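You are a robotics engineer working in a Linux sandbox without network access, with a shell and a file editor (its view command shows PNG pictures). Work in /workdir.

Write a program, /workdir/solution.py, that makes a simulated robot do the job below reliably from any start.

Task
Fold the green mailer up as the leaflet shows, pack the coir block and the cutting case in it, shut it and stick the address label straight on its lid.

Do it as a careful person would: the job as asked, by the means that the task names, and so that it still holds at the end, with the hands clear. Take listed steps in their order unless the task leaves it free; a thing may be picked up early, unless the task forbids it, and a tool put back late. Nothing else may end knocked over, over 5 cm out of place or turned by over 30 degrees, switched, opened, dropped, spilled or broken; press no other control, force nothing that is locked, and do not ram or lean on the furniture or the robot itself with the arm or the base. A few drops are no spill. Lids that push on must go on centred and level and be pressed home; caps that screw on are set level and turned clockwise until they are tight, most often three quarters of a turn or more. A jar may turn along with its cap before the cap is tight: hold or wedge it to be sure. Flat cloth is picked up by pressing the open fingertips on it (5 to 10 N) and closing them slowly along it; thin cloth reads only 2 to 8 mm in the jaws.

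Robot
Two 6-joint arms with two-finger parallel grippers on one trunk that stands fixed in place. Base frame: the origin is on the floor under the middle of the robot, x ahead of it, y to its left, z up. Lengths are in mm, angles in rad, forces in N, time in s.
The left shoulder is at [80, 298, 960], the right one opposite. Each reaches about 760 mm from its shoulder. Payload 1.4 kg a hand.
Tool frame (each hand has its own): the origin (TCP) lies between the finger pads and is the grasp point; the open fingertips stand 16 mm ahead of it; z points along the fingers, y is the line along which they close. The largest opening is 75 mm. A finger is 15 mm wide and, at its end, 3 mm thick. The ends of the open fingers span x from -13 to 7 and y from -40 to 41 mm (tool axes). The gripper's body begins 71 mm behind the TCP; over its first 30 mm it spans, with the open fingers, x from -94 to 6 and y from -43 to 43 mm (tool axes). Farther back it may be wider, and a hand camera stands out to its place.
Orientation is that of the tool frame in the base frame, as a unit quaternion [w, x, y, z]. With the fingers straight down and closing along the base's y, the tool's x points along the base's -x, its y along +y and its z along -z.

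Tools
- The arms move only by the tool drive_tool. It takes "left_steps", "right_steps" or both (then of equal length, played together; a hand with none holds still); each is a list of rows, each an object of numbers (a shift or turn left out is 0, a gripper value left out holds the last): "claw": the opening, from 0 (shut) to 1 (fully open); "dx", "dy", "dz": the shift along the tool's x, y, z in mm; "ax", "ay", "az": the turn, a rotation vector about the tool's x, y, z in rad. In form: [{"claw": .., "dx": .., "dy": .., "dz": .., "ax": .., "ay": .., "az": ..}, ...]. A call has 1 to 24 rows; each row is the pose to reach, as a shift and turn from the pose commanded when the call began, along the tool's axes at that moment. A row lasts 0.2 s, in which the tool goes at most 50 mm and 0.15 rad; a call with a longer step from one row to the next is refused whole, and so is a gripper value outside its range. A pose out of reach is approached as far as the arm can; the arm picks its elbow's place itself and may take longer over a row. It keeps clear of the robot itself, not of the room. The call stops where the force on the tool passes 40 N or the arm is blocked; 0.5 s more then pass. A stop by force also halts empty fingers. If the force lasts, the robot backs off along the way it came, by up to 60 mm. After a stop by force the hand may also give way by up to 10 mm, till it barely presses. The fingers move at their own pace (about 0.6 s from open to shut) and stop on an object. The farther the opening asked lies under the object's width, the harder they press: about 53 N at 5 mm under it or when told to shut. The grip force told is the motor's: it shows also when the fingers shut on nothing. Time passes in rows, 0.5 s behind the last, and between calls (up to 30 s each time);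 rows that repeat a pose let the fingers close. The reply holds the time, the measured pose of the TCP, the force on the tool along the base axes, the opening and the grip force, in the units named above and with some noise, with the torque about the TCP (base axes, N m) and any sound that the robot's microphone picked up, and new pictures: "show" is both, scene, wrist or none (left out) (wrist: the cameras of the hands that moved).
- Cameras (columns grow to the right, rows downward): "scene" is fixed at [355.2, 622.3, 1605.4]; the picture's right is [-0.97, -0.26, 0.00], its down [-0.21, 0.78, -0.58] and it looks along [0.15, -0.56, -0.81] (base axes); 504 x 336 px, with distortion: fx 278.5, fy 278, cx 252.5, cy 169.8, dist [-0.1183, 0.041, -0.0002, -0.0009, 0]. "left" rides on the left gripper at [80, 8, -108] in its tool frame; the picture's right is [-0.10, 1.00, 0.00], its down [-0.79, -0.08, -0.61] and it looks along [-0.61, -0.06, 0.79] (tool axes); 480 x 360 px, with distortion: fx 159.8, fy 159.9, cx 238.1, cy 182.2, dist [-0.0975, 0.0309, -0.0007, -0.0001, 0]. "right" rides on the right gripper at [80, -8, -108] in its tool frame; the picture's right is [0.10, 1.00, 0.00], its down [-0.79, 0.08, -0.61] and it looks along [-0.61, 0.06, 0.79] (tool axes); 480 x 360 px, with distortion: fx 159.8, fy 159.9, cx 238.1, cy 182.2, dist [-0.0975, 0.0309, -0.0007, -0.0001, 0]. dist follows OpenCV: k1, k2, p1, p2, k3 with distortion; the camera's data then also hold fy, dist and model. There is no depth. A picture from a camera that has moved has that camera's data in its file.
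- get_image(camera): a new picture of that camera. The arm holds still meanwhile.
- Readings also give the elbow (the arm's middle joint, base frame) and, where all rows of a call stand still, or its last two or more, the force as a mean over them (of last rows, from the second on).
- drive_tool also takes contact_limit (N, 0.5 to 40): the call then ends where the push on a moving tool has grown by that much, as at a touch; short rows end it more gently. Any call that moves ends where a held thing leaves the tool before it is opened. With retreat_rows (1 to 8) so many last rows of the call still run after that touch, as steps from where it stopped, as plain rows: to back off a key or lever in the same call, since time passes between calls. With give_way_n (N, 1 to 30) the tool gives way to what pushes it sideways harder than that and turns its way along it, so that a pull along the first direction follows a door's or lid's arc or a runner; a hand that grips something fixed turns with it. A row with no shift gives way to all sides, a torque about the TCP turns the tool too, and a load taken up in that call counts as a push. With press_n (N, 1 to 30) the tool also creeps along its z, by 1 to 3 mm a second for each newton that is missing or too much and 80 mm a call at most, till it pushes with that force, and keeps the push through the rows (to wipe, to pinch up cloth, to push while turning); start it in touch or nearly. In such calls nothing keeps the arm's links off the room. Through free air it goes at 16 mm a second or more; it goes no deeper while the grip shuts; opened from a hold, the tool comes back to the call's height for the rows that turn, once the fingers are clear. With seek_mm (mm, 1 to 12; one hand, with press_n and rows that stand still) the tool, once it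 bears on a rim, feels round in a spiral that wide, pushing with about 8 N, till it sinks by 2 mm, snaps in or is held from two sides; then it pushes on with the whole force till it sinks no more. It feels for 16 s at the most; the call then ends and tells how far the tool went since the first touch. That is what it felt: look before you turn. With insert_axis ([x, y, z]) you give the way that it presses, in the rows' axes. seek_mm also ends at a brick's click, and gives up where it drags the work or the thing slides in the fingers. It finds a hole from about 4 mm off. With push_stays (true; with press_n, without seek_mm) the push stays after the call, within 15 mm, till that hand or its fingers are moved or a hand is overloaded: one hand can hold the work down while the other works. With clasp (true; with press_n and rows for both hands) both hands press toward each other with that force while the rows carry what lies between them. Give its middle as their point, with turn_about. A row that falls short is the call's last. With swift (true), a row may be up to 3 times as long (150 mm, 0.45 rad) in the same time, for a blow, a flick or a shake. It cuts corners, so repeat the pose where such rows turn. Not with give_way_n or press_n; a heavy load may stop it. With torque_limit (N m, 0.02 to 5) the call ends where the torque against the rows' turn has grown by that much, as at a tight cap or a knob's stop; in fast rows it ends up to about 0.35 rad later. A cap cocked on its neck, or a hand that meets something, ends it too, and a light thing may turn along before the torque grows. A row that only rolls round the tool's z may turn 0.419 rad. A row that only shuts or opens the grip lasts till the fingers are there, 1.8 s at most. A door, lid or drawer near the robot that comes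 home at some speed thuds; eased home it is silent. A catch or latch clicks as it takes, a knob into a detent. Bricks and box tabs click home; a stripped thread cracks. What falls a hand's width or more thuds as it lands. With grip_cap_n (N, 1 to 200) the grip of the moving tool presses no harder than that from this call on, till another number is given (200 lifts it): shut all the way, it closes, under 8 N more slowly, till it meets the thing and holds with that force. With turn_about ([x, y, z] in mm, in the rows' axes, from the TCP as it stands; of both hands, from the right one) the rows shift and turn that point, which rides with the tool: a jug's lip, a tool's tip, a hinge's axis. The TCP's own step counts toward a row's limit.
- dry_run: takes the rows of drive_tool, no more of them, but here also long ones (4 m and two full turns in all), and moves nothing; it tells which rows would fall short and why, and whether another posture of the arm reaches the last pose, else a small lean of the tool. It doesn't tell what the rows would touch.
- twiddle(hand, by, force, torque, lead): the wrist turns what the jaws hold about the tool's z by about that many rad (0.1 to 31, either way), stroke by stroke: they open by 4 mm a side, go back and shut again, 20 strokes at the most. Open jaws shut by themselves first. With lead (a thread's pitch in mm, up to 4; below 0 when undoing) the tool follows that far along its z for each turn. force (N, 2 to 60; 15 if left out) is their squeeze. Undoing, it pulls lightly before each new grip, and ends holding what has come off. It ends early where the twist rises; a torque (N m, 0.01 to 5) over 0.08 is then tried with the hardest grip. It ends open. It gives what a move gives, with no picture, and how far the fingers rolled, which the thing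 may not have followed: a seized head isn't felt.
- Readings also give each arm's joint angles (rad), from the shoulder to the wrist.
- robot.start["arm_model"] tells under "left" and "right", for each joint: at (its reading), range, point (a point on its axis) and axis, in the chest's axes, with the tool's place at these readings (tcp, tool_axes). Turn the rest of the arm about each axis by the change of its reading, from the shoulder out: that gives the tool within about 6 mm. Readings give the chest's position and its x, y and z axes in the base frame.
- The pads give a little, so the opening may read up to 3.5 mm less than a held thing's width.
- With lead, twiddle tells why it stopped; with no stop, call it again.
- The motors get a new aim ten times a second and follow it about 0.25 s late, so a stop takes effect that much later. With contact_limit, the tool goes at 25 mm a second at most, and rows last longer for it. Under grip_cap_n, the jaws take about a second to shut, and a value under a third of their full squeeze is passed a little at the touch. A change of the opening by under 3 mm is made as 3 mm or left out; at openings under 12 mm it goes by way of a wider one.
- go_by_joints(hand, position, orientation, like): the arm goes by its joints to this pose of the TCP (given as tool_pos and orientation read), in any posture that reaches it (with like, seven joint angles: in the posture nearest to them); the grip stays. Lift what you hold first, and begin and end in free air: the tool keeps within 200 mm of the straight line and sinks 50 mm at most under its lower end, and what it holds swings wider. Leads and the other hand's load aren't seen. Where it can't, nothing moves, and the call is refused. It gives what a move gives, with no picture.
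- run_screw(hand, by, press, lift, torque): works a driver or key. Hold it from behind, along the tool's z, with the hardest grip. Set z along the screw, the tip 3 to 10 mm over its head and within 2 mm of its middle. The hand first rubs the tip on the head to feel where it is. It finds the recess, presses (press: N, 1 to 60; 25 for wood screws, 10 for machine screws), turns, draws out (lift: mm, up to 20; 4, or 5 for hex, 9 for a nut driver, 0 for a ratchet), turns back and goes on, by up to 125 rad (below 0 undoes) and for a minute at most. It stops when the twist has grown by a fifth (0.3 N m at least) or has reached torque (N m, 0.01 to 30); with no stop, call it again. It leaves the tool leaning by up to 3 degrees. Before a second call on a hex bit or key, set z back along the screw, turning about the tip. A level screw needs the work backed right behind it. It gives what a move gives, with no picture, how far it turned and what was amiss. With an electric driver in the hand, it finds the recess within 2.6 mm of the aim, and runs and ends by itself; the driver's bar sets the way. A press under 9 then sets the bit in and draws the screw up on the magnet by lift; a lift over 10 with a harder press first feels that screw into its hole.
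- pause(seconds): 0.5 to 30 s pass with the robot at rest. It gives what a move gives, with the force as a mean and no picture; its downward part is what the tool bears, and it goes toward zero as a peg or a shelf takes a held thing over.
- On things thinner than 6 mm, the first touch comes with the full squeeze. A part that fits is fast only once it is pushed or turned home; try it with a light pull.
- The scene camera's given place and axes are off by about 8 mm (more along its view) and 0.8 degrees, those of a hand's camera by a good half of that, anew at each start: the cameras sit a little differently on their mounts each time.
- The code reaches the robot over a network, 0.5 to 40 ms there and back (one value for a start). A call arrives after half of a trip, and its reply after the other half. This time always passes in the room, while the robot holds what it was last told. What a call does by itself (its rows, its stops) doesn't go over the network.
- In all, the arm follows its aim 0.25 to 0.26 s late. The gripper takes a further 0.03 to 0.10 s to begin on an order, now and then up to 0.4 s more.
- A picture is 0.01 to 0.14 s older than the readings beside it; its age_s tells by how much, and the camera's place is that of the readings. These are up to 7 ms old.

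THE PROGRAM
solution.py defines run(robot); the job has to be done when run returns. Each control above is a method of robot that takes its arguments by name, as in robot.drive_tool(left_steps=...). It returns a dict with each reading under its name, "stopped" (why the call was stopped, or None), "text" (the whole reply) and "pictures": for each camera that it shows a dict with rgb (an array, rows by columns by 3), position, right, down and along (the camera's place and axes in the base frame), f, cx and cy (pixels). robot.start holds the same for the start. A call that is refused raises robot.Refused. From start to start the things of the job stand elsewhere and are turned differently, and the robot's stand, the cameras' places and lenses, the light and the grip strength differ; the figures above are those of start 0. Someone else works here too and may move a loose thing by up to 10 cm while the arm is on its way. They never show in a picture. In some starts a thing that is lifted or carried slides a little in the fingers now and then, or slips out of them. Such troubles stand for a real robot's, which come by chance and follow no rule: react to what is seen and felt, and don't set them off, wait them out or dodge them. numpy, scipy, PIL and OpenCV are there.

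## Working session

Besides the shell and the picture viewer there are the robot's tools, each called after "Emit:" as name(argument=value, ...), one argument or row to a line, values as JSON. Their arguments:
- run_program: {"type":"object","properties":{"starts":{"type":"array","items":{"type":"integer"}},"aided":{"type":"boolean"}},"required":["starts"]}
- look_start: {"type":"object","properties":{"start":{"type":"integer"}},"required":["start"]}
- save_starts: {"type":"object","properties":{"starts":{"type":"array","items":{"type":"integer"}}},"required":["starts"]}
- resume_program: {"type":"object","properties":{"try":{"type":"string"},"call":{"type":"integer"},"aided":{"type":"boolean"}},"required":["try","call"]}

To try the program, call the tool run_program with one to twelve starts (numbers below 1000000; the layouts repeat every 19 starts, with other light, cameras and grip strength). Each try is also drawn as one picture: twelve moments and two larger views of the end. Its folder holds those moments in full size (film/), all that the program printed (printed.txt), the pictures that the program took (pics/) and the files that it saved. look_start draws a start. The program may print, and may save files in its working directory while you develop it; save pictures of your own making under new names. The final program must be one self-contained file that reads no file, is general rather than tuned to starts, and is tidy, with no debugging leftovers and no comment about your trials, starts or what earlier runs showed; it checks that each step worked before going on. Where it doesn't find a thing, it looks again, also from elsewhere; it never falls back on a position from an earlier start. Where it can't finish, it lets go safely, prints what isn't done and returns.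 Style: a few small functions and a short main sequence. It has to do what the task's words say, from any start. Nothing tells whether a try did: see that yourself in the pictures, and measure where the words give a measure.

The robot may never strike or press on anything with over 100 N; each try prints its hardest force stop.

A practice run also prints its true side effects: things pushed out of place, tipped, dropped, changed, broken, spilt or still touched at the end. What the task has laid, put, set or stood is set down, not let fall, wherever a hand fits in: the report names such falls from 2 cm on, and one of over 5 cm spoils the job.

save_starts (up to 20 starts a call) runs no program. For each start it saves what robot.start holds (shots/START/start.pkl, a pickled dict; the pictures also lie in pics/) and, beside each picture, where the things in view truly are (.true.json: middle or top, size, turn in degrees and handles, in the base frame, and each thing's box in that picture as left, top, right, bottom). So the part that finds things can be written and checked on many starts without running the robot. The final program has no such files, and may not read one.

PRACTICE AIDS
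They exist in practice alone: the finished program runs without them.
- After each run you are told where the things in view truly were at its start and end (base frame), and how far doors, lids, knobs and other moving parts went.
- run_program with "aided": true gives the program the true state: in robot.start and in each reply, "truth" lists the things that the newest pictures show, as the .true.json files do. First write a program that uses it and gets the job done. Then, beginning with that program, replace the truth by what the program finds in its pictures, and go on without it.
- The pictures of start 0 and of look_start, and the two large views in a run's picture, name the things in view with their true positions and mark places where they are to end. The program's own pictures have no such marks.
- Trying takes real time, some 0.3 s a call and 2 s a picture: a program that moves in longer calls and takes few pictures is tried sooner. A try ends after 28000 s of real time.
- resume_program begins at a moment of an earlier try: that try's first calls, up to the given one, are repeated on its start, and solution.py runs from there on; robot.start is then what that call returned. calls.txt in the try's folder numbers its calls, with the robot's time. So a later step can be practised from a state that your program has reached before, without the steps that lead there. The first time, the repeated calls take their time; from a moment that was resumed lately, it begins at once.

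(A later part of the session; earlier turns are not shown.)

```bash
cd /workdir && cat src/3_vision.py
```

```text
# ---------------------------------------------------------------- the mailer's shape

def mirrored(half):
    return half + [(u, -v) for u, v in half[::-1]]


def blank_panels():
    """name: (parent, a point on the hinge, the hinge's axis, outline), all as the blank lies flat."""
    panels = {
        'floor': (None, (51.5, 0), (0, 1), mirrored([(-51.5, 95.7), (51.5, 95.7)])),
        'front': ('floor', (-51.5, 0), (0, 1),
                  mirrored([(-98.6, .1), (-103.4, 8.5), (-110, 10.5), (-110, 92.4), (-51.5, 92.4)])),
        'back': ('floor', (51.5, 0), (0, -1), mirrored([(51.5, 92.4), (110.8, 92.4)])),
        'lid': ('back', (110.8, 0), (0, -1), mirrored([(110.8, 85), (210.2, 85)])),
        'flap': ('lid', (210.2, 0), (0, -1), mirrored([(210.2, 80), (241.7, 80), (250.7, 77.6), (258.6, 71), (262.8, 60)]))}
    ear = [(54.5, 92.4), (108, 92.4), (106.3, 116), (92.3, 140), (58, 140), (55, 136)]
    for name, s in (('left ', 1), ('right ', -1)):
        for part, parent, outline in (
                ('front ear', 'front', [(-u, v) for u, v in ear]),
                ('back ear', 'back', ear),
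                ('outer', 'floor', [(53, 95.7), (53, 154.8), (-53, 154.8), (-53, 95.7)]),
                ('top', name + 'outer', [(49.5, 154.8), (49.2, 161.7), (-49.2, 161.7), (-49.5, 154.8)]),
                ('inner', name + 'top', [(49.2, 161.7), (46, 219), (9, 219), (9, 222), (-9, 222), (-9, 219),
                                         (-46, 219), (-49.2, 161.7)]),
                ('wing', 'lid', [(112, 85), (118.6, 103.4), (131.7, 118.3), (154.3, 134.3), (186, 134.3), (203, 85)])):
            panels[name + part] = (parent, (0, s * outline[0][1]), (s, 0), [(u, s * v) for u, v in outline])
    return panels


def panel_map():
    """The number of the panel (from 1) at each millimetre of the flat blank."""
    grid = np.zeros((600, 600), np.uint8)
    for k, panel in enumerate(PANELS.values()):
        cv2.fillPoly(grid, [np.int32((np.array(panel[3])[:, ::-1] + 300) * 16)], k + 1, shift=4)
    return grid


def panel_at(points):
    cells = np.clip(np.rint(points[..., :2]) + 300, 0, 599).astype(int)
    return PANEL_MAP[cells[..., 0], cells[..., 1]].astype(int) - 1


def panel_rims():
    """Points round each panel, their outward normals and their panel's number."""
    rims = []
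    for k, panel in enumerate(PANELS.values()):
        corners = np.array(panel[3], np.float32)
        hand = np.sign(cv2.contourArea(corners, True))
        for a, b in zip(corners, np.roll(corners, -1, 0)):
            count = int(norm(b - a) / 5)
            rims += [(*(a + (b - a) * (i + .5) / count), 0, *np.cross(unit(vec(*(b - a), 0)), Z * hand), k)
                     for i in range(count)]
    rims = np.array(rims)
    return rims[:, :3], rims[:, 3:6], rims[:, 6].astype(int)


def lineage(name):
    return [name] + lineage(PANELS[name][0]) if name else []


PANELS = blank_panels()
PANEL_MAP = panel_map()
RIM, RIM_OUT, RIM_PANEL = panel_rims()
HINGES = np.array([[(*panel[1], 1.5), (*panel[2], 0)] for panel in PANELS.values()])
CARRIES = np.array([[hinge in lineage(name) for hinge in PANELS] for name in PANELS])
FACES = np.mgrid[-108:263:12, -216:217:12, 1.5:2].reshape(3, -1).T
FACES = FACES[panel_at(FACES) >= 0]


def folded(pose, angles):
    """Shift and turn that take each panel from the flat blank to where it is.

    The floor's angle is that by which it stands off the table, about the back wall's hinge."""
    poses = {None: pose}
    for (name, panel), (point, axis) in zip(PANELS.items(), HINGES):
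        R = turn(axis, angles.get(name, 0))
        poses[name] = poses[panel[0]] @ Pose(point - R @ point, R)
    return np.array([poses[name].p for name in PANELS]), np.array([poses[name].R for name in PANELS])


def each(matrices, vectors):
    return np.einsum('...ij,...j->...i', matrices, vectors)


def card_points(pose, angles, points=FACES):
    shifts, turns = folded(pose, angles)
    panels = panel_at(points)
    return shifts[panels] + each(turns[panels], points)


# ---------------------------------------------------------------- seeing

def camera_pose(picture):
    axes = np.array([picture['right'], picture['down'], picture['along']]).T
    return Pose(np.array(picture['position']), Rotation.from_matrix(axes).as_matrix())


class View:
    """A picture together with the pose of its camera."""

    def __init__(self, picture, pose):
        self.rgb = cv2.GaussianBlur(picture['rgb'].astype(np.float32), (0, 0), 0.7)
        self.pose, self.dist = pose, picture['dist']
        self.focal, self.centre = vec(picture['f'], picture['fy']), vec(picture['cx'], picture['cy'])

    def project(self, points):
        local = self.pose.inverse(points)
        xy = (local[..., :2] / np.maximum(local[..., 2:], 1)).clip(-3, 3)
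        k1, k2, p1, p2, _ = self.dist
        r2 = (xy ** 2).sum(-1, keepdims=True)
        xy = xy * (1 + k1 * r2 + k2 * r2 ** 2 + 2 * (xy @ vec(p2, p1))[..., None]) + r2 * vec(p2, p1)
        return xy * self.focal + self.centre

    def shows(self, pixels):
        return ((pixels > 4) & (pixels < vec(*self.rgb.shape[1::-1]) - 5)).all(-1)


def sample(image, pixels):
    return cv2.remap(image, pixels.astype(np.float32), None, cv2.INTER_LINEAR)


def greenness(rgb):
    return (rgb[..., 1] - np.maximum(rgb[..., 0], rgb[..., 2])) / (rgb[..., 1] + 10)


def first_panel(eye, points, shifts, turns):
    """The panel that the sight line through each point meets first, or -1."""
    origins = np.einsum('kij,ki->kj', turns, eye - shifts)[:, None]
    rays = (points - eye) @ turns
    depth = (1.5 - origins[..., 2]) / (rays[..., 2] + 1e-9)
    hit = (depth > 0) & (panel_at(origins + depth[..., None] * rays) == np.arange(len(turns))[:, None])
    return np.where(hit.any(0), np.where(hit, depth, np.inf).argmin(0), -1)


def silhouette(view, shifts, turns):
    """Points on the mailer's outline as the camera sees it, their panels, pixels and outward directions."""
    eye, turned = view.pose.p, turns[RIM_PANEL]
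    middle = shifts[RIM_PANEL] + each(turned, RIM + 1.5 * Z)
    sight, face, out = middle - eye, turned[..., 2], each(turned, RIM_OUT)
    points = middle - 1.5 * face * np.sign((face * sight).sum(1))[:, None]
    across = unit(np.cross(np.cross(face, out), sight))
    across *= np.sign((across * out).sum(1))[:, None]
    pixels, tangent = view.project(points), view.project(points + np.cross(face, out))
    normal = unit((tangent - pixels)[:, ::-1] * vec(1, -1) + 1e-9)
    normal *= np.sign(((view.project(points + across) - pixels) * normal).sum(1))[:, None]
    keep = view.shows(pixels) & (first_panel(eye, middle - 3 * across, shifts, turns) == RIM_PANEL)
    keep &= first_panel(eye, middle + 4 * across, shifts, turns) < 0
    return points[keep], RIM_PANEL[keep], pixels[keep], normal[keep]


def edge_offsets(view, pixels, normal, reach):
    """Pixels along each normal to the nearest step from green to something paler (nan if there is none)."""
    along = np.arange(-reach - 3, reach + 3.1, 0.5)
    profile = sample(view.rgb, pixels[:, None] + normal[:, None] * along[:, None])
    green, red = greenness(profile), profile[..., 0]
    step = (green[:, :-12] > 0.12) & (green[:, 12:] < 0.08) & (red[:, 12:] > 1.3 * red[:, :-12])
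    rise = np.gradient(red, axis=1)
    score = np.where(step, rise[:, 6:-6] / (red[:, 12:] + 1), 0) * np.exp(-(along[6:-6] / (reach + 1)) ** 2)
    best = score.argmax(1) + 6
    before, peak, after = (rise[np.arange(len(best)), best + k] for k in (-1, 0, 1))
    fine = np.clip(0.5 * (before - after) / np.minimum(before - 2 * peak + after, -1e-3), -1, 1)
    return np.where(score.max(1) > 0.02, along[best] + fine / 2, np.nan)


@dataclass
class Sighting:
    pose: Pose
    angles: dict
    match: float                                             # share of the outline that was seen where expected
    count: int

    def worth(self):
        return self.match ** 2 * self.count


def fit_mailer(view, pose, angles, loose, spread=(12, 12, 4, 1, 1, 4), reach=20):
    """Fit the mailer's pose and its hinges' angles to a picture; loose holds the doubt of each hinge."""
    doubt = np.r_[spread, [loose.get(name, 0.01) for name in PANELS]]
    change, now, bent = np.zeros(len(doubt)), pose, angles
    for reach in np.geomspace(reach, 2, 12):
        shifts, turns = folded(now, bent)
        points, panels, pixels, normal = silhouette(view, shifts, turns)
        if len(points) < 20:
            return Sighting(pose, angles, 0, 0)
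        offsets = edge_offsets(view, pixels, normal, round(reach))
        pull = np.stack([((view.project(points + d) - pixels) * normal).sum(1) for d in np.eye(3)], 1)
        swings = np.cross(each(turns, HINGES[:, 1]), points[:, None] - shifts - each(turns, HINGES[:, 0]))
        slopes = np.c_[pull, np.radians(np.cross(points - now.p, pull)),
                       np.radians(each(swings, pull)) * CARRIES[panels]]
        seen = np.isfinite(offsets)
        slopes, offsets, move = slopes[seen], offsets[seen], np.zeros(len(doubt))
        for _ in range(4):
            weight = 0.3 / ((reach / 3) ** 2 + (offsets - slopes @ move) ** 2)
            move = np.linalg.solve(slopes.T * weight @ slopes + np.diag(doubt ** -2.0),
                                   slopes.T * weight @ offsets - change / doubt ** 2)
        change += move
        now = Pose(pose.p + change[:3], turn(change[3:6]) @ pose.R)
        bent = {name: angles.get(name, 0) + extra for name, extra in zip(PANELS, change[6:])}
    count = int((abs(offsets - slopes @ move) < 1.3).sum())
    hidden = sample(view.rgb, (pixels + 3 * normal)[None])[0].max(1) < 70
    return Sighting(now, bent, count / max((seen | ~hidden).sum(), 1), count)


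def best_places(maps, points, guess, span, yaw_span, step, count=1):
    """Level poses about a guess at which the points best cover their score maps: (view, image, weights)."""
    grid = np.mgrid[-span:span + .1:step, -span:span + .1:step, 0:1].reshape(3, -1).T + guess.p
    pitch = np.degrees(step / norm(points[:, :2], axis=1).max()) * 1.5
    yaws = guess.yaw + np.linspace(-yaw_span, yaw_span, 2 * int(np.ceil(yaw_span / pitch)) + 1)
    scores = np.zeros((len(yaws), len(grid)))
    for row, yaw in zip(scores, yaws):
        placed = grid[:, None] + points @ turn(Z, yaw).T
        for view, image, weights in maps:
            row += (sample(image, view.project(placed)).reshape(len(grid), len(points), -1) * weights).sum((1, 2))
    places = []
    for _ in range(count):
        i, j = np.unravel_index(scores.argmax(), scores.shape)
        places.append((Pose(grid[j], turn(Z, yaws[i])), scores[i, j] / len(points) / len(maps)))
        scores[abs(wrap(yaws - yaws[i])) < 2.5 * pitch] -= 1e6 * (norm(grid - grid[j], axis=1) < 2.5 * step)
    return places


def search_mailer(view, guess, angles, loose, span, yaw_span):
    """Look for the mailer far and wide, then fit it."""
    green = greenness(view.rgb) > 0.12
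    image = np.float32(np.where(green, 1, np.where(view.rgb.max(2) < 70, 0, -1)))
    points = card_points(Pose(NIL, np.eye(3)), angles, FACES[::4])
    places = best_places([(view, image, 1)], points, levelled(guess), span, yaw_span, 16, 5)
    fits = [fit_mailer(view, place, angles, loose, (25, 25, 12, 4, 4, 8)) for place, _ in places]
    return max(fits, key=Sighting.worth)


# ---------------------------------------------------------------- the loose things

def pattern(half_size, height, patches):
    """Points over and round a thing, with weights for green, brown and dark; patches say where each colour is."""
    u, v = half_size
    points = np.mgrid[-u - 10:u + 11:4, -v - 10:v + 11:4, height:height + 1].reshape(3, -1).T.astype(float)
    points[:, :2] -= points[:, :2].mean(0)
    weights = np.zeros_like(points)
    for colour, where in patches.items():
        inside = where(*points[:, :2].T)
        weights[:, colour] = np.where(inside, 1 / inside.mean(), -2 / (1 - inside.mean())) / len(patches)
    return points, weights


GREEN, BROWN, DARK = range(3)
CONTENTS = ('coir block', 'cutting case')
SIZES = {'coir block': (45, 25), 'cutting case': (60, 24), 'label': (35, 50)}
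PATTERNS = {
    'coir block': pattern(SIZES['coir block'], 13, {BROWN: lambda u, v: (abs(abs(u) - 35) < 10) & (abs(v) < 25)}),
    'cutting case': pattern(SIZES['cutting case'], 13, {
        GREEN: lambda u, v: (abs(u + 23) < 13) & (abs(v) < 25) | (abs(u - 22) < 28) & (abs(v) < 9)}),
    'packed cutting case': pattern(SIZES['cutting case'], 13, {
        GREEN: lambda u, v: (abs(u + 23) < 13) | (abs(u - 22) < 28) & (abs(v) < 9) | (abs(u) > 60) | (abs(v) > 25)}),
    'label': pattern(SIZES['label'], 0, {
        GREEN: lambda u, v: (abs(u - 24) < 11) & (abs(v) < 50),
        DARK: lambda u, v: (u > 35) | (u > 0) & (abs(v) > 50)}),
    'label on green': pattern(SIZES['label'], 0, {GREEN: lambda u, v: (abs(u + 11) > 24) | (abs(v) > 50)})}
PATTERNS['packed coir block'] = PATTERNS['coir block']


def colours(view):
    """How green, how brown and how dark each pixel is, from 0 to 1."""
    red, green, _ = np.moveaxis(view.rgb, -1, 0)
    bright = view.rgb.max(2)
    return np.stack([(greenness(view.rgb) - 0.02) / 0.14, ((red - green) / (red + 10) - 0.1) / 0.16,
                     (0.85 - bright / np.percentile(bright, 85)) / 0.3], -1).clip(0, 1).astype(np.float32)


def search_thing(view, name, guess, span, yaw_span=180):
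    """The pose of a thing near a guess, and how well it matches its pattern (up to 1)."""
    points, weights = PATTERNS[name]
    image = colours(view)
    rough = [(view, cv2.GaussianBlur(image, (0, 0), 1.5), weights[::5])]
    fits = []
    for pose, _ in best_places(rough, points[::5], guess, span, yaw_span, 8, 3):
        for step in (3, 1, 0.4):
            (pose, score), = best_places([(view, image, weights)], points, pose, 3 * step, 4 * step, step)
        fits.append((pose, score))
    return max(fits, key=lambda fit: fit[1])


def top_points(name, pose):
    u, v = SIZES[name]
    return pose(np.mgrid[-u:u:9j, -v:v:5j, 17:18].reshape(3, -1).T)


def feeder_points(label):
    points = np.mgrid[-35:107:10j, -60:60:9j, -72:0:5j].reshape(3, -1).T
    return label(points[(points[:, 0] > -12) | (points[:, 2] == 0)])


def table_edge(views, frame, length, width):
    """The point along a frame's x at which the brown floor gives way to the pale table, or None."""
    points = frame(np.mgrid[0:length:1.0, -width:width + 1:10, 0:1].transpose(1, 2, 3, 0)[:, :, 0])
    votes = np.zeros(length)
    for view in views:
        pixels = view.project(points)
        green, brown, dark = np.moveaxis(sample(colours(view), pixels), -1, 0)
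        pale = 1 - np.maximum.reduce([green, brown, dark])
        usable = view.shows(pixels) & (np.arange(length) < frame.inverse(view.pose.p)[0] + 30)[:, None]
        votes[3:-3] += ((brown * usable)[:-6] * (pale * usable)[6:]).sum(1)
    if votes.max() > 10:
        return frame(X * np.average(np.arange(length), weights=votes * (abs(np.arange(length) - votes.argmax()) < 7)))
```

```bash
cd /workdir && cat src/4_rig.py src/5_calibrate.py src/6_things.py
```

```text
# ---------------------------------------------------------------- moving

class Rig:
    """The robot, and what is known of the things on the table."""

    def __init__(self, robot):
        self.robot = robot
        self.arms = self.left, self.right = Arm('left', robot.start), Arm('right', robot.start)
        self.angles = dict.fromkeys(PANELS, 0)               # of the mailer's hinges
        self.doubts = {**dict.fromkeys(PANELS, 1), 'floor': 0.01}
        self.things = {}                                     # poses of block, case and label
        self.feeder = np.mgrid[200:700:25, -600:-90:25, TABLE + 80:TABLE + 81].reshape(3, -1).T
        self.edge = self.end = None                          # x of the table's front edge, y of its left end
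        self.heard, self.tries, self.label_hold = '', 0, None
        self.random = np.random.default_rng(0)

    def other(self, arm):
        return self.right if arm is self.left else self.left

    def call(self, control, **arguments):
        try:
            reply = getattr(self.robot, control)(**arguments)
        except self.robot.Refused as refusal:
            raise Trouble(str(refusal))
        if 'left_tool_pos' in reply:
            for arm in self.arms:
                arm.read(reply)
        self.heard += reply['text']
        return reply

    def pause(self, seconds):
        self.call('pause', seconds=seconds)

    def play(self, plans, **options):
        """Run rows of (joint angles, push, twist, gap) for one arm or both."""
        rows, balks = {arm: [arm.command(*row) for row in plan] for arm, plan in plans.items()}, 0
        while all(rows.values()):
            rows, held = subdivided(rows), {arm: (arm.sent, arm.gap) for arm in self.arms}
            steps = {arm.name + '_steps': arm.steps(plan[:24]) for arm, plan in rows.items()}
            reply, done = self.call('drive_tool', **steps, **options), 24
            if reply['stopped'] or 'out of reach' in reply['text']:
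                for arm in self.arms:                        # the robot now aims at where the hands are
                    arm.sent, arm.adrift = arm.q, True
                reason = reply['stopped'] or 'a pose was out of reach'
                lost = any(arm.holds and arm.width < 0.9 < arm.grasped and arm.name in reason for arm in self.arms)
                balks += 'blocked' in reason
                harmless = 'held thing left' in reason or 'blocked' in reason and balks < 2
                if lost or not harmless or self.left.holds in CONTENTS:
                    for arm in self.arms:
                        arm.wanted, arm.push, arm.twist = arm.q, NIL, NIL
                    raise Trouble(reason)
                count = len(next(iter(rows.values())))
                rows = {arm: rows.get(arm, [held[arm]] * count) for arm in self.arms}
                done = min(int(reason.split()[3]), count - 1)
            rows = {arm: plan[done:] for arm, plan in rows.items()}

    def move(self, paths, frame=None, step=25, **options):
        """Lead the fingertips straight from waypoint to waypoint, given in the mailer's frame or another."""
        plans = {arm: [] for arm in paths}
        now = {arm: replace(arm.here(ROOM), gap=arm.gap, push=arm.push, twist=arm.twist) for arm in paths}
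        for i in range(max(map(len, paths.values()))):
            then = {arm: in_room(path[min(i, len(path) - 1)], frame or arm.frame, now[arm]) for arm, path in paths.items()}
            count = max(rows_between(now[arm], then[arm], step) for arm in paths)
            for arm in paths:
                for t in np.arange(1, count + 1) / count:
                    way = blend(now[arm], then[arm], t)
                    plans[arm].append((arm.solve(ROOM(way.p), way.R), way.push, way.twist, way.gap))
            now = then
        self.play(plans, **options)

    def go(self, arm, *ways, **options):
        self.move({arm: ways}, **options)

    def travel(self, arm, way, frame=None):
        """Go through free air to a waypoint, round whatever is in the way."""
        way = in_room(way, frame or arm.frame, replace(arm.here(ROOM), gap=arm.gap))
        self.travel_to_joints(arm, arm.solve(ROOM(way.p), way.R), way.gap)

    def travel_to_joints(self, arm, goal, gap):
        if arm.adrift:
            tcp = arm.tcp(arm.sent)
            quaternion = np.roll(Rotation.from_matrix(tcp.R).as_quat(), 1)
            self.call('go_by_joints', hand=arm.name, position=tcp.p.tolist(), orientation=quaternion.tolist())
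        arm.adrift, arm.trim = False, np.zeros(6)
        corners, plan = find_route(arm, goal, max(gap, arm.gap), self.obstacles(arm), self.random), []
        for a, b in zip(corners, corners[1:]):
            plan += [(q, NIL, NIL, gap) for q in np.linspace(a, b, 2 + int(sweep(b - a) / 36))[1:]]
        self.play({arm: plan})
        if norm(arm.pose(arm.at).p - arm.pose(goal).p) > 30:
            raise Trouble(f'the {arm.name} hand is caught on something')

    def settle(self, arm):
        """Take up what friction and sag have left of the last move."""
        arm.trim = arm.trim + (arm.wanted - arm.at).clip(-0.03, 0.03)
        self.play({arm: [(arm.wanted, arm.push, arm.twist, arm.gap)]})

    def fixtures(self):
        return np.vstack([self.feeder] + [top_points(name, self.things[name]) for name in CONTENTS if name in self.things])

    def obstacles(self, arm):
        other = self.other(arm)
        shell = unit(np.mgrid[-1:2:.9, -1:2:.9, -1:2:.9].reshape(3, -1).T)
        hand = other.spheres(other.q)[:, None] + RADII[:, None, None] * shell
        return np.vstack([hand.reshape(-1, 3), self.fixtures(), card_points(arm.frame, self.angles)])

    def view(self, arm):
        picture = self.call('get_image', camera=arm.name)['pictures'][arm.name]
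        return View(picture, arm.pose(arm.at) @ arm.mount)

    def put_mailer(self, pose):
        for arm in self.arms:
            arm.frame = pose

    def bend(self, angles, doubt=6):
        """Note how some hinges are expected to stand."""
        self.angles = {**self.angles, **angles}
        self.doubts = {**self.doubts, **dict.fromkeys(angles, doubt)}

    def look(self, arm, *options):
        """See through a hand's camera where the mailer is and how its hinges stand; options are other likely angles."""
        view, guess, doubts = self.view(arm), levelled(arm.frame), self.doubts
        options = [{**self.angles, **option} for option in ({}, *options)]
        seen = max((fit_mailer(view, guess, angles, doubts) for angles in options), key=Sighting.worth)
        for enough, span, yaw_span in ((0.7, 112, 35), (0.5, 200, 180)):
            if seen.match < enough:
                found = levelled(search_mailer(view, guess, seen.angles, doubts, span, yaw_span).pose)
                seen = max(seen, *(fit_mailer(view, found, angles, doubts) for angles in options), key=Sighting.worth)
        if seen.match < 0.5 or seen.count < 30:
            raise Trouble('the mailer was not seen')
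        self.angles = {**self.angles, **{name: angle for name, angle in seen.angles.items() if doubts[name] > 2}}
        arm.frame = seen.pose
        if not self.other(arm).holds:
            self.other(arm).frame = levelled(seen.pose)
        return view

    def carry(self, arm, goal, lift=0):
        """Slide or lift the mailer to a pose with the hand that holds it."""
        start, grip = levelled(arm.frame), arm.here(levelled(arm.frame))
        shares = np.linspace(0, 1, 2 + int(abs(wrap(goal.yaw - start.yaw)) / 8))
        frames = [levelled(part_way(start, goal, share), lift) for share in shares] + [goal]
        try:
            self.go(arm, *[in_room(grip, frame, Way()) for frame in frames], frame=ROOM, step=12)
        finally:
            end = levelled(arm.pose(arm.wanted) @ Pose(grip.p, grip.R).inverse)
            self.other(arm).frame, arm.frame = end, end @ start.inverse @ arm.frame


def in_room(way, frame, before):
    """The waypoint in the room's frame, with what it leaves out taken from the one before."""
    frame = ROOM.inverse @ frame
    return Way(before.p if way.p is None else frame(way.p), before.R if way.R is None else frame.R @ way.R,
               before.gap if way.gap is None else way.gap, frame.R @ (way.push + NIL), frame.R @ (way.twist + NIL))


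def rows_between(a, b, step):
    needs = (norm(b.p - a.p) / step, norm(turn_of(a.R.T @ b.R)) / 5, norm(b.push - a.push) / 3, abs(b.gap - a.gap) / 20)
    return max(1, int(np.ceil(max(needs) - 0.02)))


def blend(a, b, t):
    p, gap, push, twist = (x + (y - x) * t for x, y in ((a.p, b.p), (a.gap, b.gap), (a.push, b.push), (a.twist, b.twist)))
    return Way(p, a.R @ turn(turn_of(a.R.T @ b.R), t), gap, push, twist)


def sweep(change):
    """About how far the hand goes for a change of the joint angles."""
    return norm(change * vec(520, 560, 450, 300, 300, 300), axis=-1)


def clearance(spheres, tree, floor=TABLE, radii=RADII):
    x, y, z = np.moveaxis(spheres, -1, 0)
    beyond = 700 + 0.3 * (z - TABLE) - x                     # the leaflet stands behind the work
    return np.minimum.reduce([tree.query(spheres, distance_upper_bound=100)[0], z - floor, beyond, 660 - y]) - radii


def find_route(arm, goal, gap, obstacles, random):
    """Corners, in joint space, of a short way that keeps clear of everything."""
    tree, start = cKDTree(obstacles), arm.wanted
    ends = arm.spheres(np.array([start, goal]), gap)[:, None]
    tight, trunk = clearance(ends, tree), trunk_room(arm.side, np.array([start, goal])).min()

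    def free(a, b):
        q = np.linspace(a, b, 2 + int(sweep(b - a) / 15))
        spheres = arm.spheres(q, gap)
        need = np.minimum(margin, (tight - 3 + margin / 200 * norm(spheres - ends, axis=-1)).min(0))
        return (clearance(spheres, tree) > need).all() and trunk_room(arm.side, q).min() > min(20, trunk - 2)

    def near(q, other):
        pose, ways = arm.pose(q), [q]
        for size in np.linspace(0.15, 1, 40):
            p = pose.p + size * (random.normal(0, 60, 3) + random.uniform(0, 160) * Z - random.uniform(0, 120) * pose.R[:, 2])
            ways.append(arm.joints(p, pose.R) + (other - q) * random.uniform(0, 0.5) * size)
        return [way for way in ways if way is q or slack(way) > 2 and free(q, way)]

    for margin in (30, 20, 10, 4):
        if free(start, goal):
            return [start, goal]
        lasts = near(goal, start)
        routes = [[start, a, b, goal] for a in near(start, goal) for b in lasts]
        for route in sorted(routes, key=lambda route: sweep(np.diff(route, axis=0)).sum())[:400]:
            if free(*route[1:3]):
                return route
    raise Trouble(f'no free way for the {arm.name} arm')


def comfort(rig, arm, way, places, turns, card=None):
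    """For the mailer at each of some poses, how well the arm can take a waypoint: about the degrees it has to spare."""
    q = arm.joints(places + turns @ np.asarray(way.p, float), turns @ way.R)
    spheres = arm.spheres(q, 40)
    room = clearance(spheres, cKDTree(rig.fixtures()), -np.inf)[:, RADII > 25].min(1)
    if card:
        wrist = (spheres[:, len(HAND):] - places[:, None]) @ turns
        room = np.minimum(room, (card.query(wrist)[0] - RADII[len(HAND):]).min(1))
    return np.minimum.reduce([slack(q), trunk_room(arm.side, q) / 3 - 2, room / 2 + 4])


def best_spot(rig, near, work, spread=(60, 90, 20)):
    """The pose near a given one at which the mailer is on the table and the arms best reach their waypoints."""
    dx, dy, dyaw = spread
    grid = np.mgrid[-dx:dx + 1:12, -dy:dy + 1:15, -dyaw:dyaw + 1:4].reshape(3, -1).T
    places, turns = near.p + grid * vec(1, 1, 0), spin(2, np.radians(near.yaw + grid[:, 2]))
    card = card_points(Pose(NIL, np.eye(3)), rig.angles)[::2]
    scores = [comfort(rig, arm, way, places, turns, cKDTree(card)) for arm, ways in work.items() for way in ways]
    card = places[:, None] + card @ turns.transpose(0, 2, 1)
    scores.append(clearance(card, cKDTree(rig.fixtures()), -np.inf, 0).min(1) / 2)
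    scores.append(places[:, 0] - rig.edge - 60)
    best = (np.minimum(np.min(scores, 0), 12) - norm(grid * vec(1, 1, 4), axis=1) / 50).argmax()
    return Pose(places[best], turns[best])


def ease(rig, arm, way, *frames):
    return comfort(rig, arm, way, np.array([frame.p for frame in frames]), np.array([frame.R for frame in frames])).min()


# ---------------------------------------------------------------- calibration

def rest(rig, arm):
    """Take a hand up and out to its own side."""
    rig.travel(arm, Way((330, 400 * arm.side, 230), aim(-10, 0, -25 * arm.side), gap=0), ROOM)


def viewpoints(rig, arm, count=9):
    """Widely different postures from which the hand's camera sees the blank."""
    sight = unit(rig.random.normal(0, 0.6, (3000, 3)) * vec(1, 1, 0) - Z)
    cameras = tool(sight, rig.random.normal(size=sight.shape)) @ turn(X, -12)
    eyes = arm.frame(30 * X) - sight * rig.random.uniform(230, 340, (len(sight), 1))
    q = arm.joints(eyes + cameras @ arm.mount.inverse.p, cameras @ arm.mount.inverse.R)
    q = q[arm.reaches(q, 10)]
    q = q[clearance(arm.spheres(q), cKDTree(rig.obstacles(arm))).min(1) > 55]
    chosen = [arm.wanted]
    while len(chosen) <= count:
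        chosen.append(q[norm(q[:, None] - chosen, axis=2).min(1).argmax()])
    for i in range(1, count):
        chosen[i:] = sorted(chosen[i:], key=lambda q: sweep(q - chosen[i - 1]))
    return chosen[1:]


def survey(rig, arm):
    """Joint readings, each with a picture whose camera's pose is found relative to the blank."""
    shots = []
    for q in viewpoints(rig, arm):
        rig.travel_to_joints(arm, q, 0)
        view = rig.view(arm)
        seen = search_mailer(view, arm.frame, {}, {}, 64, 15)
        if seen.match > 0.7 and seen.count > 100:
            view.pose = seen.pose.inverse @ view.pose
            shots.append((arm.at, view))
    rest(rig, arm)
    return shots


def solve_calibration(rig, shots):
    """Fit each arm's joint offsets and camera mount, and the blank's pose; return the typical misfit."""
    guess = rig.left.frame
    doubt = np.r_[[0.02] * 3, [0.06] * 3, 5, 5, 7, [0.4] * 3, 4, 4, 6]

    def misfits(x):
        rig.put_mailer(flat(*x[30:]))
        errors = []
        for arm, own, taken in zip(rig.arms, x[:30].reshape(2, 15) * doubt, shots):
            arm.offset, arm.mount = own[:6], arm.given_mount @ Pose(own[6:9], turn(own[9:12]))
            middle = vec(450, 150 * arm.side, 800)           # amid the work, the fingertips are read nearly right
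            arm.shift = own[12:] + middle - forward(arm.side, backward(arm.side, middle, aim()) + arm.offset)[0]
            for q, view in taken:
                error = arm.frame.inverse @ arm.pose(q) @ arm.mount @ view.pose.inverse
                errors += [error.p, turn_of(error.R) / 0.25]
        return np.concatenate(errors + [x[:30]])

    fit = least_squares(misfits, np.r_[np.zeros(30), guess.p[:2], guess.yaw], loss='soft_l1', f_scale=1.5, max_nfev=30)
    return np.percentile(abs(misfits(fit.x)[:-30]), 90)


def measure_table(rig, views):
    """Find the table's front edge and, if that is within reach, its left end."""
    edge = table_edge(views, flat(150, 100), 310, 250)
    if edge is None:
        raise Trouble("the table's edge was not seen")
    rig.travel(rig.left, Way((400, 480, 230), aim(), gap=0), ROOM)
    end = table_edge([rig.view(rig.left)], flat(edge[0] + 150, 660, -90), 200, 130)
    rig.edge, rig.end = edge[0], 660 if end is None else end[1]


def calibrate(rig):
    """Find the blank, then learn from many views of it where the hands truly are."""
    pictures = [rig.call('get_image', camera=name)['pictures'][name] for name in ('scene', 'left', 'right')]
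    sightings = [search_mailer(View(picture, camera_pose(picture)), flat(440, 60), {}, {}, 200, 180) for picture in pictures]
    rig.put_mailer(levelled(max(sightings, key=Sighting.worth).pose))
    for arm in rig.arms:
        rest(rig, arm)
    shots = [survey(rig, arm) for arm in rig.arms]
    if min(map(len, shots)) < 6 or solve_calibration(rig, shots) > 4:
        raise Trouble('the views of the blank do not agree')
    views = [view for taken in shots for _, view in taken]
    for view in views:
        view.pose = rig.left.frame @ view.pose
    measure_table(rig, views)


# ---------------------------------------------------------------- picking and placing

def find_thing(rig, name):
    """Look for a thing from above its side of the table, from one place after another."""
    arm, height = (rig.right, 75) if name == 'label' else (rig.left, 0)
    spots = [(430, 370), (540, 290), (380, 450), (500, 160)]
    for i in np.roll(range(len(spots)), -rig.tries):
        x, y = spots[i]
        rig.travel(arm, Way((x, y * arm.side, 230 + height / 2), aim((400 - x) / 6), gap=0), ROOM)
        pose, score = search_thing(rig.view(arm), name, flat(460, 330 * arm.side, 0, height), 232)
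        if score > 0.45:
            rig.things[name] = pose
            return pose
    raise Trouble(f'the {name} was not found')


GRIPS = [(abs(pitch) / 12 + abs(cant) / 3, Way((4 + 30 * sin(abs(cant))) * Z, turn(X, cant) @ aim(pitch, 0, roll)))
         for cant, pitch, roll in product((0, -6, 6, -12, 12), sorted(range(-30, 31, 6), key=abs), (0, 180))]
HALF_TURN = Pose(NIL, turn(Z, 180))


def plan_route(rig, grip, start, goal):
    """How easily the left hand carries a thing from pose to pose, and the poses, as low as other things allow."""
    line = np.linspace(start.p, goal.p, 12)
    lift = 28 if cKDTree(rig.fixtures()).query(line)[0].min() < 75 else 14
    via = turn(Z, -bearing(line[6] - shoulder(1)))
    first, last = (bearing(via @ pose.R @ grip.R @ -X) for pose in (start, goal))
    routes = [[Pose(p + lift * Z, R) for p, R in zip(line, spin(2, np.radians(start.yaw + (last - first) * shares)))]
              for shares in np.linspace(0, 1, 12) ** vec(1, 3, 0.4)[:, None]]
    return max(((ease(rig, rig.left, grip, start, goal, *route), route) for route in routes), key=lambda plan: plan[0])


def plan_grip(rig, pose, goal, grips=GRIPS):
    """How the left hand best takes a thing across its width, and which way round it comes to a goal."""
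    plans = [(min(plan_route(rig, grip, pose, end)[0], 7) - cost, grip, end)
             for cost, grip in grips for end in (goal, goal @ HALF_TURN)]
    return max(plans, key=lambda plan: plan[0])


def hover(rig, name, goal, grips):
    """Bring the open left hand right over a thing; return its pose, the grip and the pose at the goal."""
    for _ in range(4):
        guess = rig.things.get(name) or find_thing(rig, name)
        _, grip, end = plan_grip(rig, guess, goal, grips)
        rig.travel(rig.left, Way(60 * Z, grip.R, gap=72), guess)
        pose, score = search_thing(rig.view(rig.left), name, guess, 64)
        rig.things[name] = pose if score > 0.5 else find_thing(rig, name)
        if score > 0.5 and norm(pose.p - guess.p) < 15 and abs(wrap(pose.yaw - guess.yaw, 180)) < 15:
            return flat(*pose.p[:2], guess.yaw + wrap(pose.yaw - guess.yaw, 180)), grip, end
    raise Trouble(f'the {name} could not be made out')


def check_held(rig, name):
    if abs(rig.left.width - 2 * SIZES[name][1]) > 6:
        raise Trouble(f'the {name} is not in the hand')


def pick(rig, name, pose, grip):
    arm = rig.left
    rig.things.pop(name, None)
    rig.go(arm, Way(32 * Z, grip.R), frame=pose)
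    rig.settle(arm)
    rig.go(arm, grip, frame=pose, step=6)
    if pose.inverse(arm.pose(arm.at).p)[2] > grip.p[2] + 7:
        raise Trouble(f'the fingers did not get round the {name}')
    rig.go(arm, Way(gap=0), Way(), Way(), Way(), Way(), grip_cap_n=12)
    check_held(rig, name)
    arm.holds = name


def bring(rig, grip, start, goal):
    first, *others = (in_room(grip, pose, Way()) for pose in plan_route(rig, grip, start, goal)[1])
    rig.go(rig.left, first, frame=ROOM, step=12)
    rig.settle(rig.left)
    rig.go(rig.left, *others, frame=ROOM)


def set_down(rig, name, grip, pose):
    arm = rig.left
    rig.go(arm, Way(grip.p + 12 * Z, grip.R), frame=pose, step=12)
    rig.go(arm, grip, Way(push=-2 * Z), Way(push=-2 * Z), frame=pose, step=5)
    check_held(rig, name)
    arm.holds = None
    rig.go(arm, Way(gap=arm.width + 6), Way(), grip_cap_n=200)
    rig.go(arm, Way(grip.p + 25 * Z), Way(75 * Z), frame=pose)


def nearness(name, pose, other, other_pose):
    return cKDTree(top_points(other, other_pose)).query(top_points(name, pose))[0].min()


def parking_spots(rig):
    return [flat(max(rig.edge + 45, 370) + dx, min(rig.end - 72, 505), 90) for dx in (0, 100)]


def park(rig, name, spot):
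    pose, grip, spot = hover(rig, name, spot, GRIPS)
    pick(rig, name, pose, grip)
    bring(rig, grip, pose, spot)
    set_down(rig, name, grip, spot)
    rig.things[name] = spot


def find_feeder(rig):
    rig.feeder = feeder_points(find_thing(rig, 'label'))
    rest(rig, rig.right)


def clear_table(rig):
    """Put block and case aside, out of the blank's way."""
    spots = parking_spots(rig)
    for name in CONTENTS:
        find_thing(rig, name)
    for _ in CONTENTS:
        moves = [(name, spot, other) for name, other in (CONTENTS, CONTENTS[::-1]) for spot in spots
                 if min(norm(rig.things[name].p - spot.p) for spot in spots) > 25]
        if moves:
            name, spot, _ = max(moves, key=lambda move: min(nearness(*move, rig.things[move[2]]), 35)
                                - norm(rig.things[move[0]].p - move[1].p) / 100)
            park(rig, name, spot)
```

```bash
cd /workdir && cat src/7_walls.py src/9_main.py
```

```text
# ---------------------------------------------------------------- front and back wall

def swing(out, angle):
    """For a panel that points to `out` when flat: the direction along it and its inner normal at an angle."""
    return out * cos(angle) + Z * sin(angle), Z * cos(angle) - out * sin(angle)


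def touch_down(point):
    return [Way(point + height * Z) for height in (18, 11, 6, 3, 0)]


def press(rig, arm, point, R, side=NIL):
    """Hold the card down with the shut fingertips."""
    rig.travel(arm, Way(vec(*point, 50), R, gap=0))
    rig.go(arm, *touch_down(vec(*point, 3)), Way(push=-14 * Z), Way(push=side - 14 * Z))
    arm.holds, arm.grasped = 'floor', 0


def lift_off(rig, arm, height=40):
    rig.go(arm, Way(), Way(arm.here().p + height * Z))
    arm.holds = None


def pinch(rig, arm, part, thickness=2.3):
    rig.go(arm, Way(gap=0), Way(), grip_cap_n=200)
    if abs(arm.width - thickness) > 1 + thickness / 5:
        raise Trouble(f'the {part} is not in the {arm.name} hand')
    arm.holds, arm.grasped = part, arm.width


def let_go(rig, arm, gap=40, distance=70):
    rig.go(arm, Way(gap=gap), Way(), behind(arm.here(), distance))
    arm.holds = None


MIDDLE = Pose(32 * X, np.eye(3))
FAR_PAIRS = [((0, 150), (0, -150)), ((-80, 115), (80, -115)), ((80, 115), (-80, -115)),
             ((-80, 115), (160, -105)), ((160, 105), (-80, -115)), ((232, 0), (-85, 0))]


def outstretched(arm, p):
    """The easiest way for a hand to point down at a place."""
    outward = p - shoulder(arm.side)
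    return turn(Z, bearing(outward)) @ aim(-np.clip((norm(outward[:2]) - 330) * 0.17, 0, 60))


def plan_stroke(rig, start, goal):
    """How far towards a goal two fingertips far apart can take the blank: its end pose and their tracks."""
    def plan(pair, share):
        frames = [part_way(start @ MIDDLE, goal @ MIDDLE, t) @ MIDDLE.inverse for t in np.linspace(0, share, 7)]
        tracks = {arm: np.array([frame((*point, 3)) for frame in frames]) for arm, point in zip(rig.arms, pair)}
        spare = [min(ease(rig, arm, Way(NIL, outstretched(arm, track[3])), *[Pose(p, np.eye(3)) for p in track[::3]]),
                     track[:, 0].min() - rig.edge - 15) for arm, track in tracks.items()]
        apart = (tracks[rig.left] - tracks[rig.right])[:, 1].min()
        return min(*spare, (apart - 120) / 5, 8) + 6 * share + apart / 300, frames[-1], tracks

    return max((plan(pair[::order], share) for pair, order, share in product(FAR_PAIRS, (1, -1), (1.05, .75, .5, .3))),
               key=lambda plan: plan[0])[1:]


def stroke(rig, goal):
    """Press two fingertips on the flat blank and slide it towards a pose."""
    start, paths = levelled(rig.left.frame), {}
    end, tracks = plan_stroke(rig, start, goal)
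    for arm, track in tracks.items():
        points = ROOM.inverse(track)
        rig.travel(arm, Way(points[0] + 60 * Z, outstretched(arm, track[3]), gap=0), ROOM)
        pushes = [4 * unit(b - a) - 8 * Z for a, b in zip(points, points[1:])]
        paths[arm] = [*touch_down(points[0]), Way(push=-8 * Z), Way(push=pushes[0]),
                      *[Way(p, push=push) for p, push in zip(points[1:], pushes)],
                      Way(push=-8 * Z), Way(), Way(points[-1] + 90 * Z)]
    rig.look(rig.left)
    if norm(rig.left.frame.p - start.p) < 20:
        rig.move({arm: path[:6] for arm, path in paths.items()}, ROOM)
        rig.move({arm: path[6:-3] for arm, path in paths.items()}, ROOM, 12)
        rig.move({arm: path[-3:] for arm, path in paths.items()}, ROOM)
        rig.put_mailer(part_way(start, end, 0.85))
        rig.look(rig.left)


def slide_blank(rig, goal):
    """Turn the blank where there is room for that, then bring it to its goal."""
    middle = vec(max(rig.edge + 115, 410), np.clip(rig.feeder[:, 1].max() + 260, 70, 170))
    for _ in range(16):
        now = rig.left.frame
        angle, miss = wrap(goal.yaw - now.yaw), goal.p - now.p
        if abs(angle) < 6 and abs(miss[0]) < 10 and abs(miss[1]) < 18:
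            return
        if abs(angle) < 40:
            stroke(rig, goal @ Pose(NIL, turn(Z, np.clip(angle, -5, 5))))
        else:
            room = norm((now @ MIDDLE).p[:2] - middle) < 60
            stroke(rig, flat(*middle, now.yaw + room * np.clip(angle, -55, 55)) @ MIDDLE.inverse)
    raise Trouble('the blank would not slide')


def on_front(angle, v, r=30, floor=0, skew=0, **more):
    """Jaws round the front wall, which stands at an angle to the table."""
    along = swing(-X, angle)[0]
    return Way(vec(51.5, v, 1.5) + 103 * swing(-X, floor)[0] + r * along, tool(-along * cos(skew) - Y * sin(skew), Y), **more)


def under_front(u, z):
    """The lower of the open fingers at a place under the front wall."""
    return Way(vec(u, -60, z) + swing(-X, 28)[1] * 37.5, aim(-62, 0, -90), gap=75)


def rock_blank(rig):
    """Rock the blank over the table's edge and take the front wall as it comes up."""
    left, right = rig.arms
    work = {right: [under_front(-135, 60), under_front(-85, 10), on_front(24, -60, floor=8)]}
    slide_blank(rig, best_spot(rig, flat(rig.edge + 112, 80, 58), work, (0, 90, 16)))
    rig.travel(right, under_front(-135, 60))
    rig.look(right)
    overhang = np.clip(rig.edge - 207, 22, 40)
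    point = ROOM.inverse(left.frame.p + left.frame.R[:, 1] * (left.frame.p[0] - rig.edge + overhang) / -left.frame.R[0, 1])
    cramp = np.clip((340 - rig.edge) / 100, 0, 1)
    rig.travel(left, Way(point + 60 * Z, aim(5 + 15 * cramp, 15 + 15 * cramp, -62), gap=0), ROOM)
    rig.go(left, Way(point + 8 * Z), frame=ROOM)
    rig.settle(left)
    rig.go(left, Way(point + (3 - 0.42 * overhang - 3 * rig.tries) * Z, push=-1.5 * Z), frame=ROOM, step=4)
    rig.go(right, under_front(-135, 20), under_front(-85, 10), step=12)
    up = left.here().p
    rig.move({left: [Way(up + 14 * Z), Way(up + 74 * Z)], right: [Way(), Way(gap=0)]}, step=10)


def take_front(rig):
    """Get the front wall into the right hand."""
    right, floor = rig.right, rig.angles['floor']
    if floor < 9:
        rock_blank(rig)
    else:
        way = on_front(max(rig.angles['front'] + floor, 20), -60, floor=floor, gap=40)
        rig.travel(right, behind(way, 70))
        rig.go(right, way)
    pinch(rig, right, 'front wall')
    rig.go(right, on_front(24, -60, floor=8))
    rig.bend({'floor': 8, 'back': 8, 'front': 16}, 8)


def front_work(angle, r=32, **more):
    return on_front(angle, 30 + (r - 32) * 0.36, r, skew=20, **more)


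def on_flap(angle, lid=0, **more):
    """The left jaws round the flap's corner, with the back wall at an angle and the lid at an angle to that."""
    along = swing(X, angle + lid)[0]
    p = vec(51.5, 50, 1.5) + 59.3 * swing(X, angle)[0] + 120.7 * along
    return Way(p, tool(-cos(55) * along - sin(55) * Y, Y), **more)


def crease_walls(rig):
    """Crease both walls with the right hand, so that the front wall and the lid stand off the table."""
    left, right, holder = *rig.arms, aim(5, 28, -90)
    take_front(rig)
    rig.travel(left, Way((72, -20, 120), holder))
    rig.look(left)
    work = {right: [on_front(24, -60), on_front(55, -60, floor=45), on_front(82, -60)],
            left: [Way(vec(72, -20, 3), holder), front_work(60, floor=19), front_work(152)]}
    rig.carry(right, best_spot(rig, flat(450, 80, 58), work))
    rig.travel(left, Way((72, -20, 120), holder))
    rig.look(left)
    press(rig, left, (72, -20), holder, -X)
    rig.go(right, *[on_front(floor + 10, -60, floor=floor) for floor in (15, 30, 45)], step=12)
    rig.pause(4)
    rig.go(right, on_front(35, -60, floor=25), step=12)
    lift_off(rig, left, 30)
    rig.go(left, Way((50, 140, 150)))
    rig.go(right, on_front(35, -60, floor=10), on_front(35, -60, push=-2 * Z),
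           *[on_front(angle, -60, push=-3.5 * Z) for angle in (50, 65, 82)])
    rig.go(right, on_front(65, -60), on_front(45, -60))
    let_go(rig, right)
    rig.bend({'floor': 16, 'back': 16, 'front': 36}, 10)
    rest(rig, right)


def fold_front(rig):
    """Fold the front wall far over, so that it springs back to upright."""
    left = rig.left
    rig.travel(left, front_work(80, 110, floor=19, gap=40))
    rig.look(left)
    floor = rig.angles['floor']
    angle = rig.angles['front'] + floor
    rig.go(left, front_work(angle + 10, 75, floor=floor), front_work(angle, floor=floor))
    pinch(rig, left, 'front wall')
    rig.go(left, front_work(angle), *[front_work(a, push=-Z * (7 if a > 125 else 3.5)) for a in np.linspace(angle + 10, 152, 7)])
    rig.pause(5)
    rig.go(left, *[front_work(a, push=-Z) for a in (135, 115, 91)])
    work = {left: [on_flap(19), behind(on_flap(29), 70), on_flap(90), on_flap(146)], rig.right: [Way(vec(8, -50, 3), FLOOR_HOLDER)]}
    rig.bend({'front': 85, 'left front ear': -12, 'right front ear': -12})
    rig.carry(left, best_spot(rig, flat(430, 50, 65), work))
    rig.go(left, Way(gap=50), front_work(100, 110, floor=floor))
    left.holds = None
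    rig.look(left)
    if rig.angles['front'] < 70:
        raise Trouble('the front wall did not stay up')


FLOOR_HOLDER = aim(-14, 10, -90)


def take_flap(rig):
    left = rig.left
    if left.holds != 'flap':
        rig.travel(left, behind(on_flap(max(rig.angles['back'], 60)), 90, gap=40))
        rig.look(left)
        angle, lid = rig.angles['back'], rig.angles['lid']
        rig.travel(left, behind(on_flap(angle + 10 * (angle < 40), lid), 70))
        rig.go(left, behind(on_flap(angle, lid), 65), on_flap(angle, lid))
        pinch(rig, left, 'flap')


def fold_back(rig):
    """Fold the back wall far over by the lid's flap; the left hand keeps the flap."""
    left, right = rig.arms
    rig.travel(left, behind(on_flap(max(rig.angles['back'], 60)), 90, gap=40))
    rig.travel(right, Way((8, -50, 100), FLOOR_HOLDER, gap=0))
    rig.look(right)
    press(rig, right, (8, -50), FLOOR_HOLDER, X)
    rig.bend({'floor': 0}, 0.01)
    take_flap(rig)
    rig.go(left, *[on_flap(a, push=1.6 * swing(X, a)[1]) for a in np.linspace(rig.angles['back'] + 10, 96, 8)])
    lift_off(rig, right, 20)
    rig.go(right, Way((-10, -60, 80)), Way((-90, -110, 110), aim(-25, 10, -80)))
    rig.bend({'back': 96})
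    rest(rig, right)
    rig.go(left, *[on_flap(a, push=-Z * (5 if a > 130 else 3)) for a in (96, 105, 115, 125, 135, 146)])
    rig.pause(6)
    rig.go(left, *[on_flap(a, push=-Z) for a in (135, 120, 105, 89)])
    rig.bend({'back': 85})
    rig.bend({'lid': 5, 'flap': 0}, 3)


# ---------------------------------------------------------------- the job

STEPS = {                                                    # each with the hinges that it may leave half bent
    calibrate: (),
    find_feeder: (),
    clear_table: (),
    crease_walls: ('floor', 'back', 'front'),
    fold_front: ('front', 'floor'),
    fold_back: ('back', 'floor', 'lid'),
    fold_right_ears: ('back', 'lid', 'right back ear', 'right front ear'),
    fold_right_side: ('right outer', 'right top', 'right inner', 'back', 'lid'),
    lean_lid_back: ('lid',),
    fold_left_ears: ('lid', 'left back ear', 'left front ear'),
    fold_left_side: ('left outer', 'left top', 'left inner'),
    turn_for_packing: (),
    pack_block: (),
    pack_case: (),
    turn_for_shutting: (),
    fold_wings: ('lid', 'right wing'),
    shut_lid: ('lid', 'flap'),
    stick_label: (),
    smooth_label: ()}


def withdraw(rig):
    """Set down or let go what the hands hold, all but the label, and take them away."""
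    for arm in rig.arms:
        arm.lever = NIL
        if arm.holds in CONTENTS and arm.width > 30:
            with suppress(Trouble):
                rig.go(arm, Way(arm.here(ROOM).p * vec(1, 1, 0) + 4 * Z), frame=ROOM, step=5, contact_limit=10)
        if rig.angles[arm.name + ' wing'] > 120:
            rig.bend({arm.name + ' wing': 103}, 1)
        if arm.holds != 'label':
            arm.holds = None
            with suppress(Trouble):
                rig.go(arm, Way(gap=min(arm.width + 16, 75)), Way(), grip_cap_n=200)
    for arm in rig.arms:
        with suppress(Trouble):
            rig.go(arm, behind(arm.here(), 70), step=12)
    for arm in rig.arms:
        with suppress(Trouble):
            rest(rig, arm)


def review(rig, hinges):
    """See afresh where the mailer is and how some of its hinges stand."""
    for arm in rig.arms[::-1] if 'right' in hinges[0] else rig.arms:
        with suppress(Trouble):
            if arm.holds:
                continue
            rig.travel(arm, Way((-110, 150 * arm.side, 190), aim(-10, 15 * arm.side, -30 * arm.side), gap=0))
            rig.bend({name: rig.angles[name] for name in hinges}, 15)
            for name in hinges:
                rig.look(arm, *({name: angle} for angle in ((0, 16) if name == 'floor' else (0, 30, 60, 95))))
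            return rest(rig, arm)
    raise Trouble('the mailer was not seen')


def attempt(rig, step):
    """Do a step, beginning it anew where it goes wrong; return whether it is done."""
    for rig.tries in range(5):
        try:
            if rig.tries and STEPS[step]:
                review(rig, STEPS[step])
            step(rig)
            return True
        except Trouble as trouble:
            print(f'{step.__name__}: {trouble}')
            withdraw(rig)
    return False


def run(robot):
    rig, steps = Rig(robot), list(STEPS)
    while steps and attempt(rig, steps[0]):
        del steps[0]
    if steps:
        print('Not done:', ', '.join(step.__name__.replace('_', ' ') for step in steps))
```

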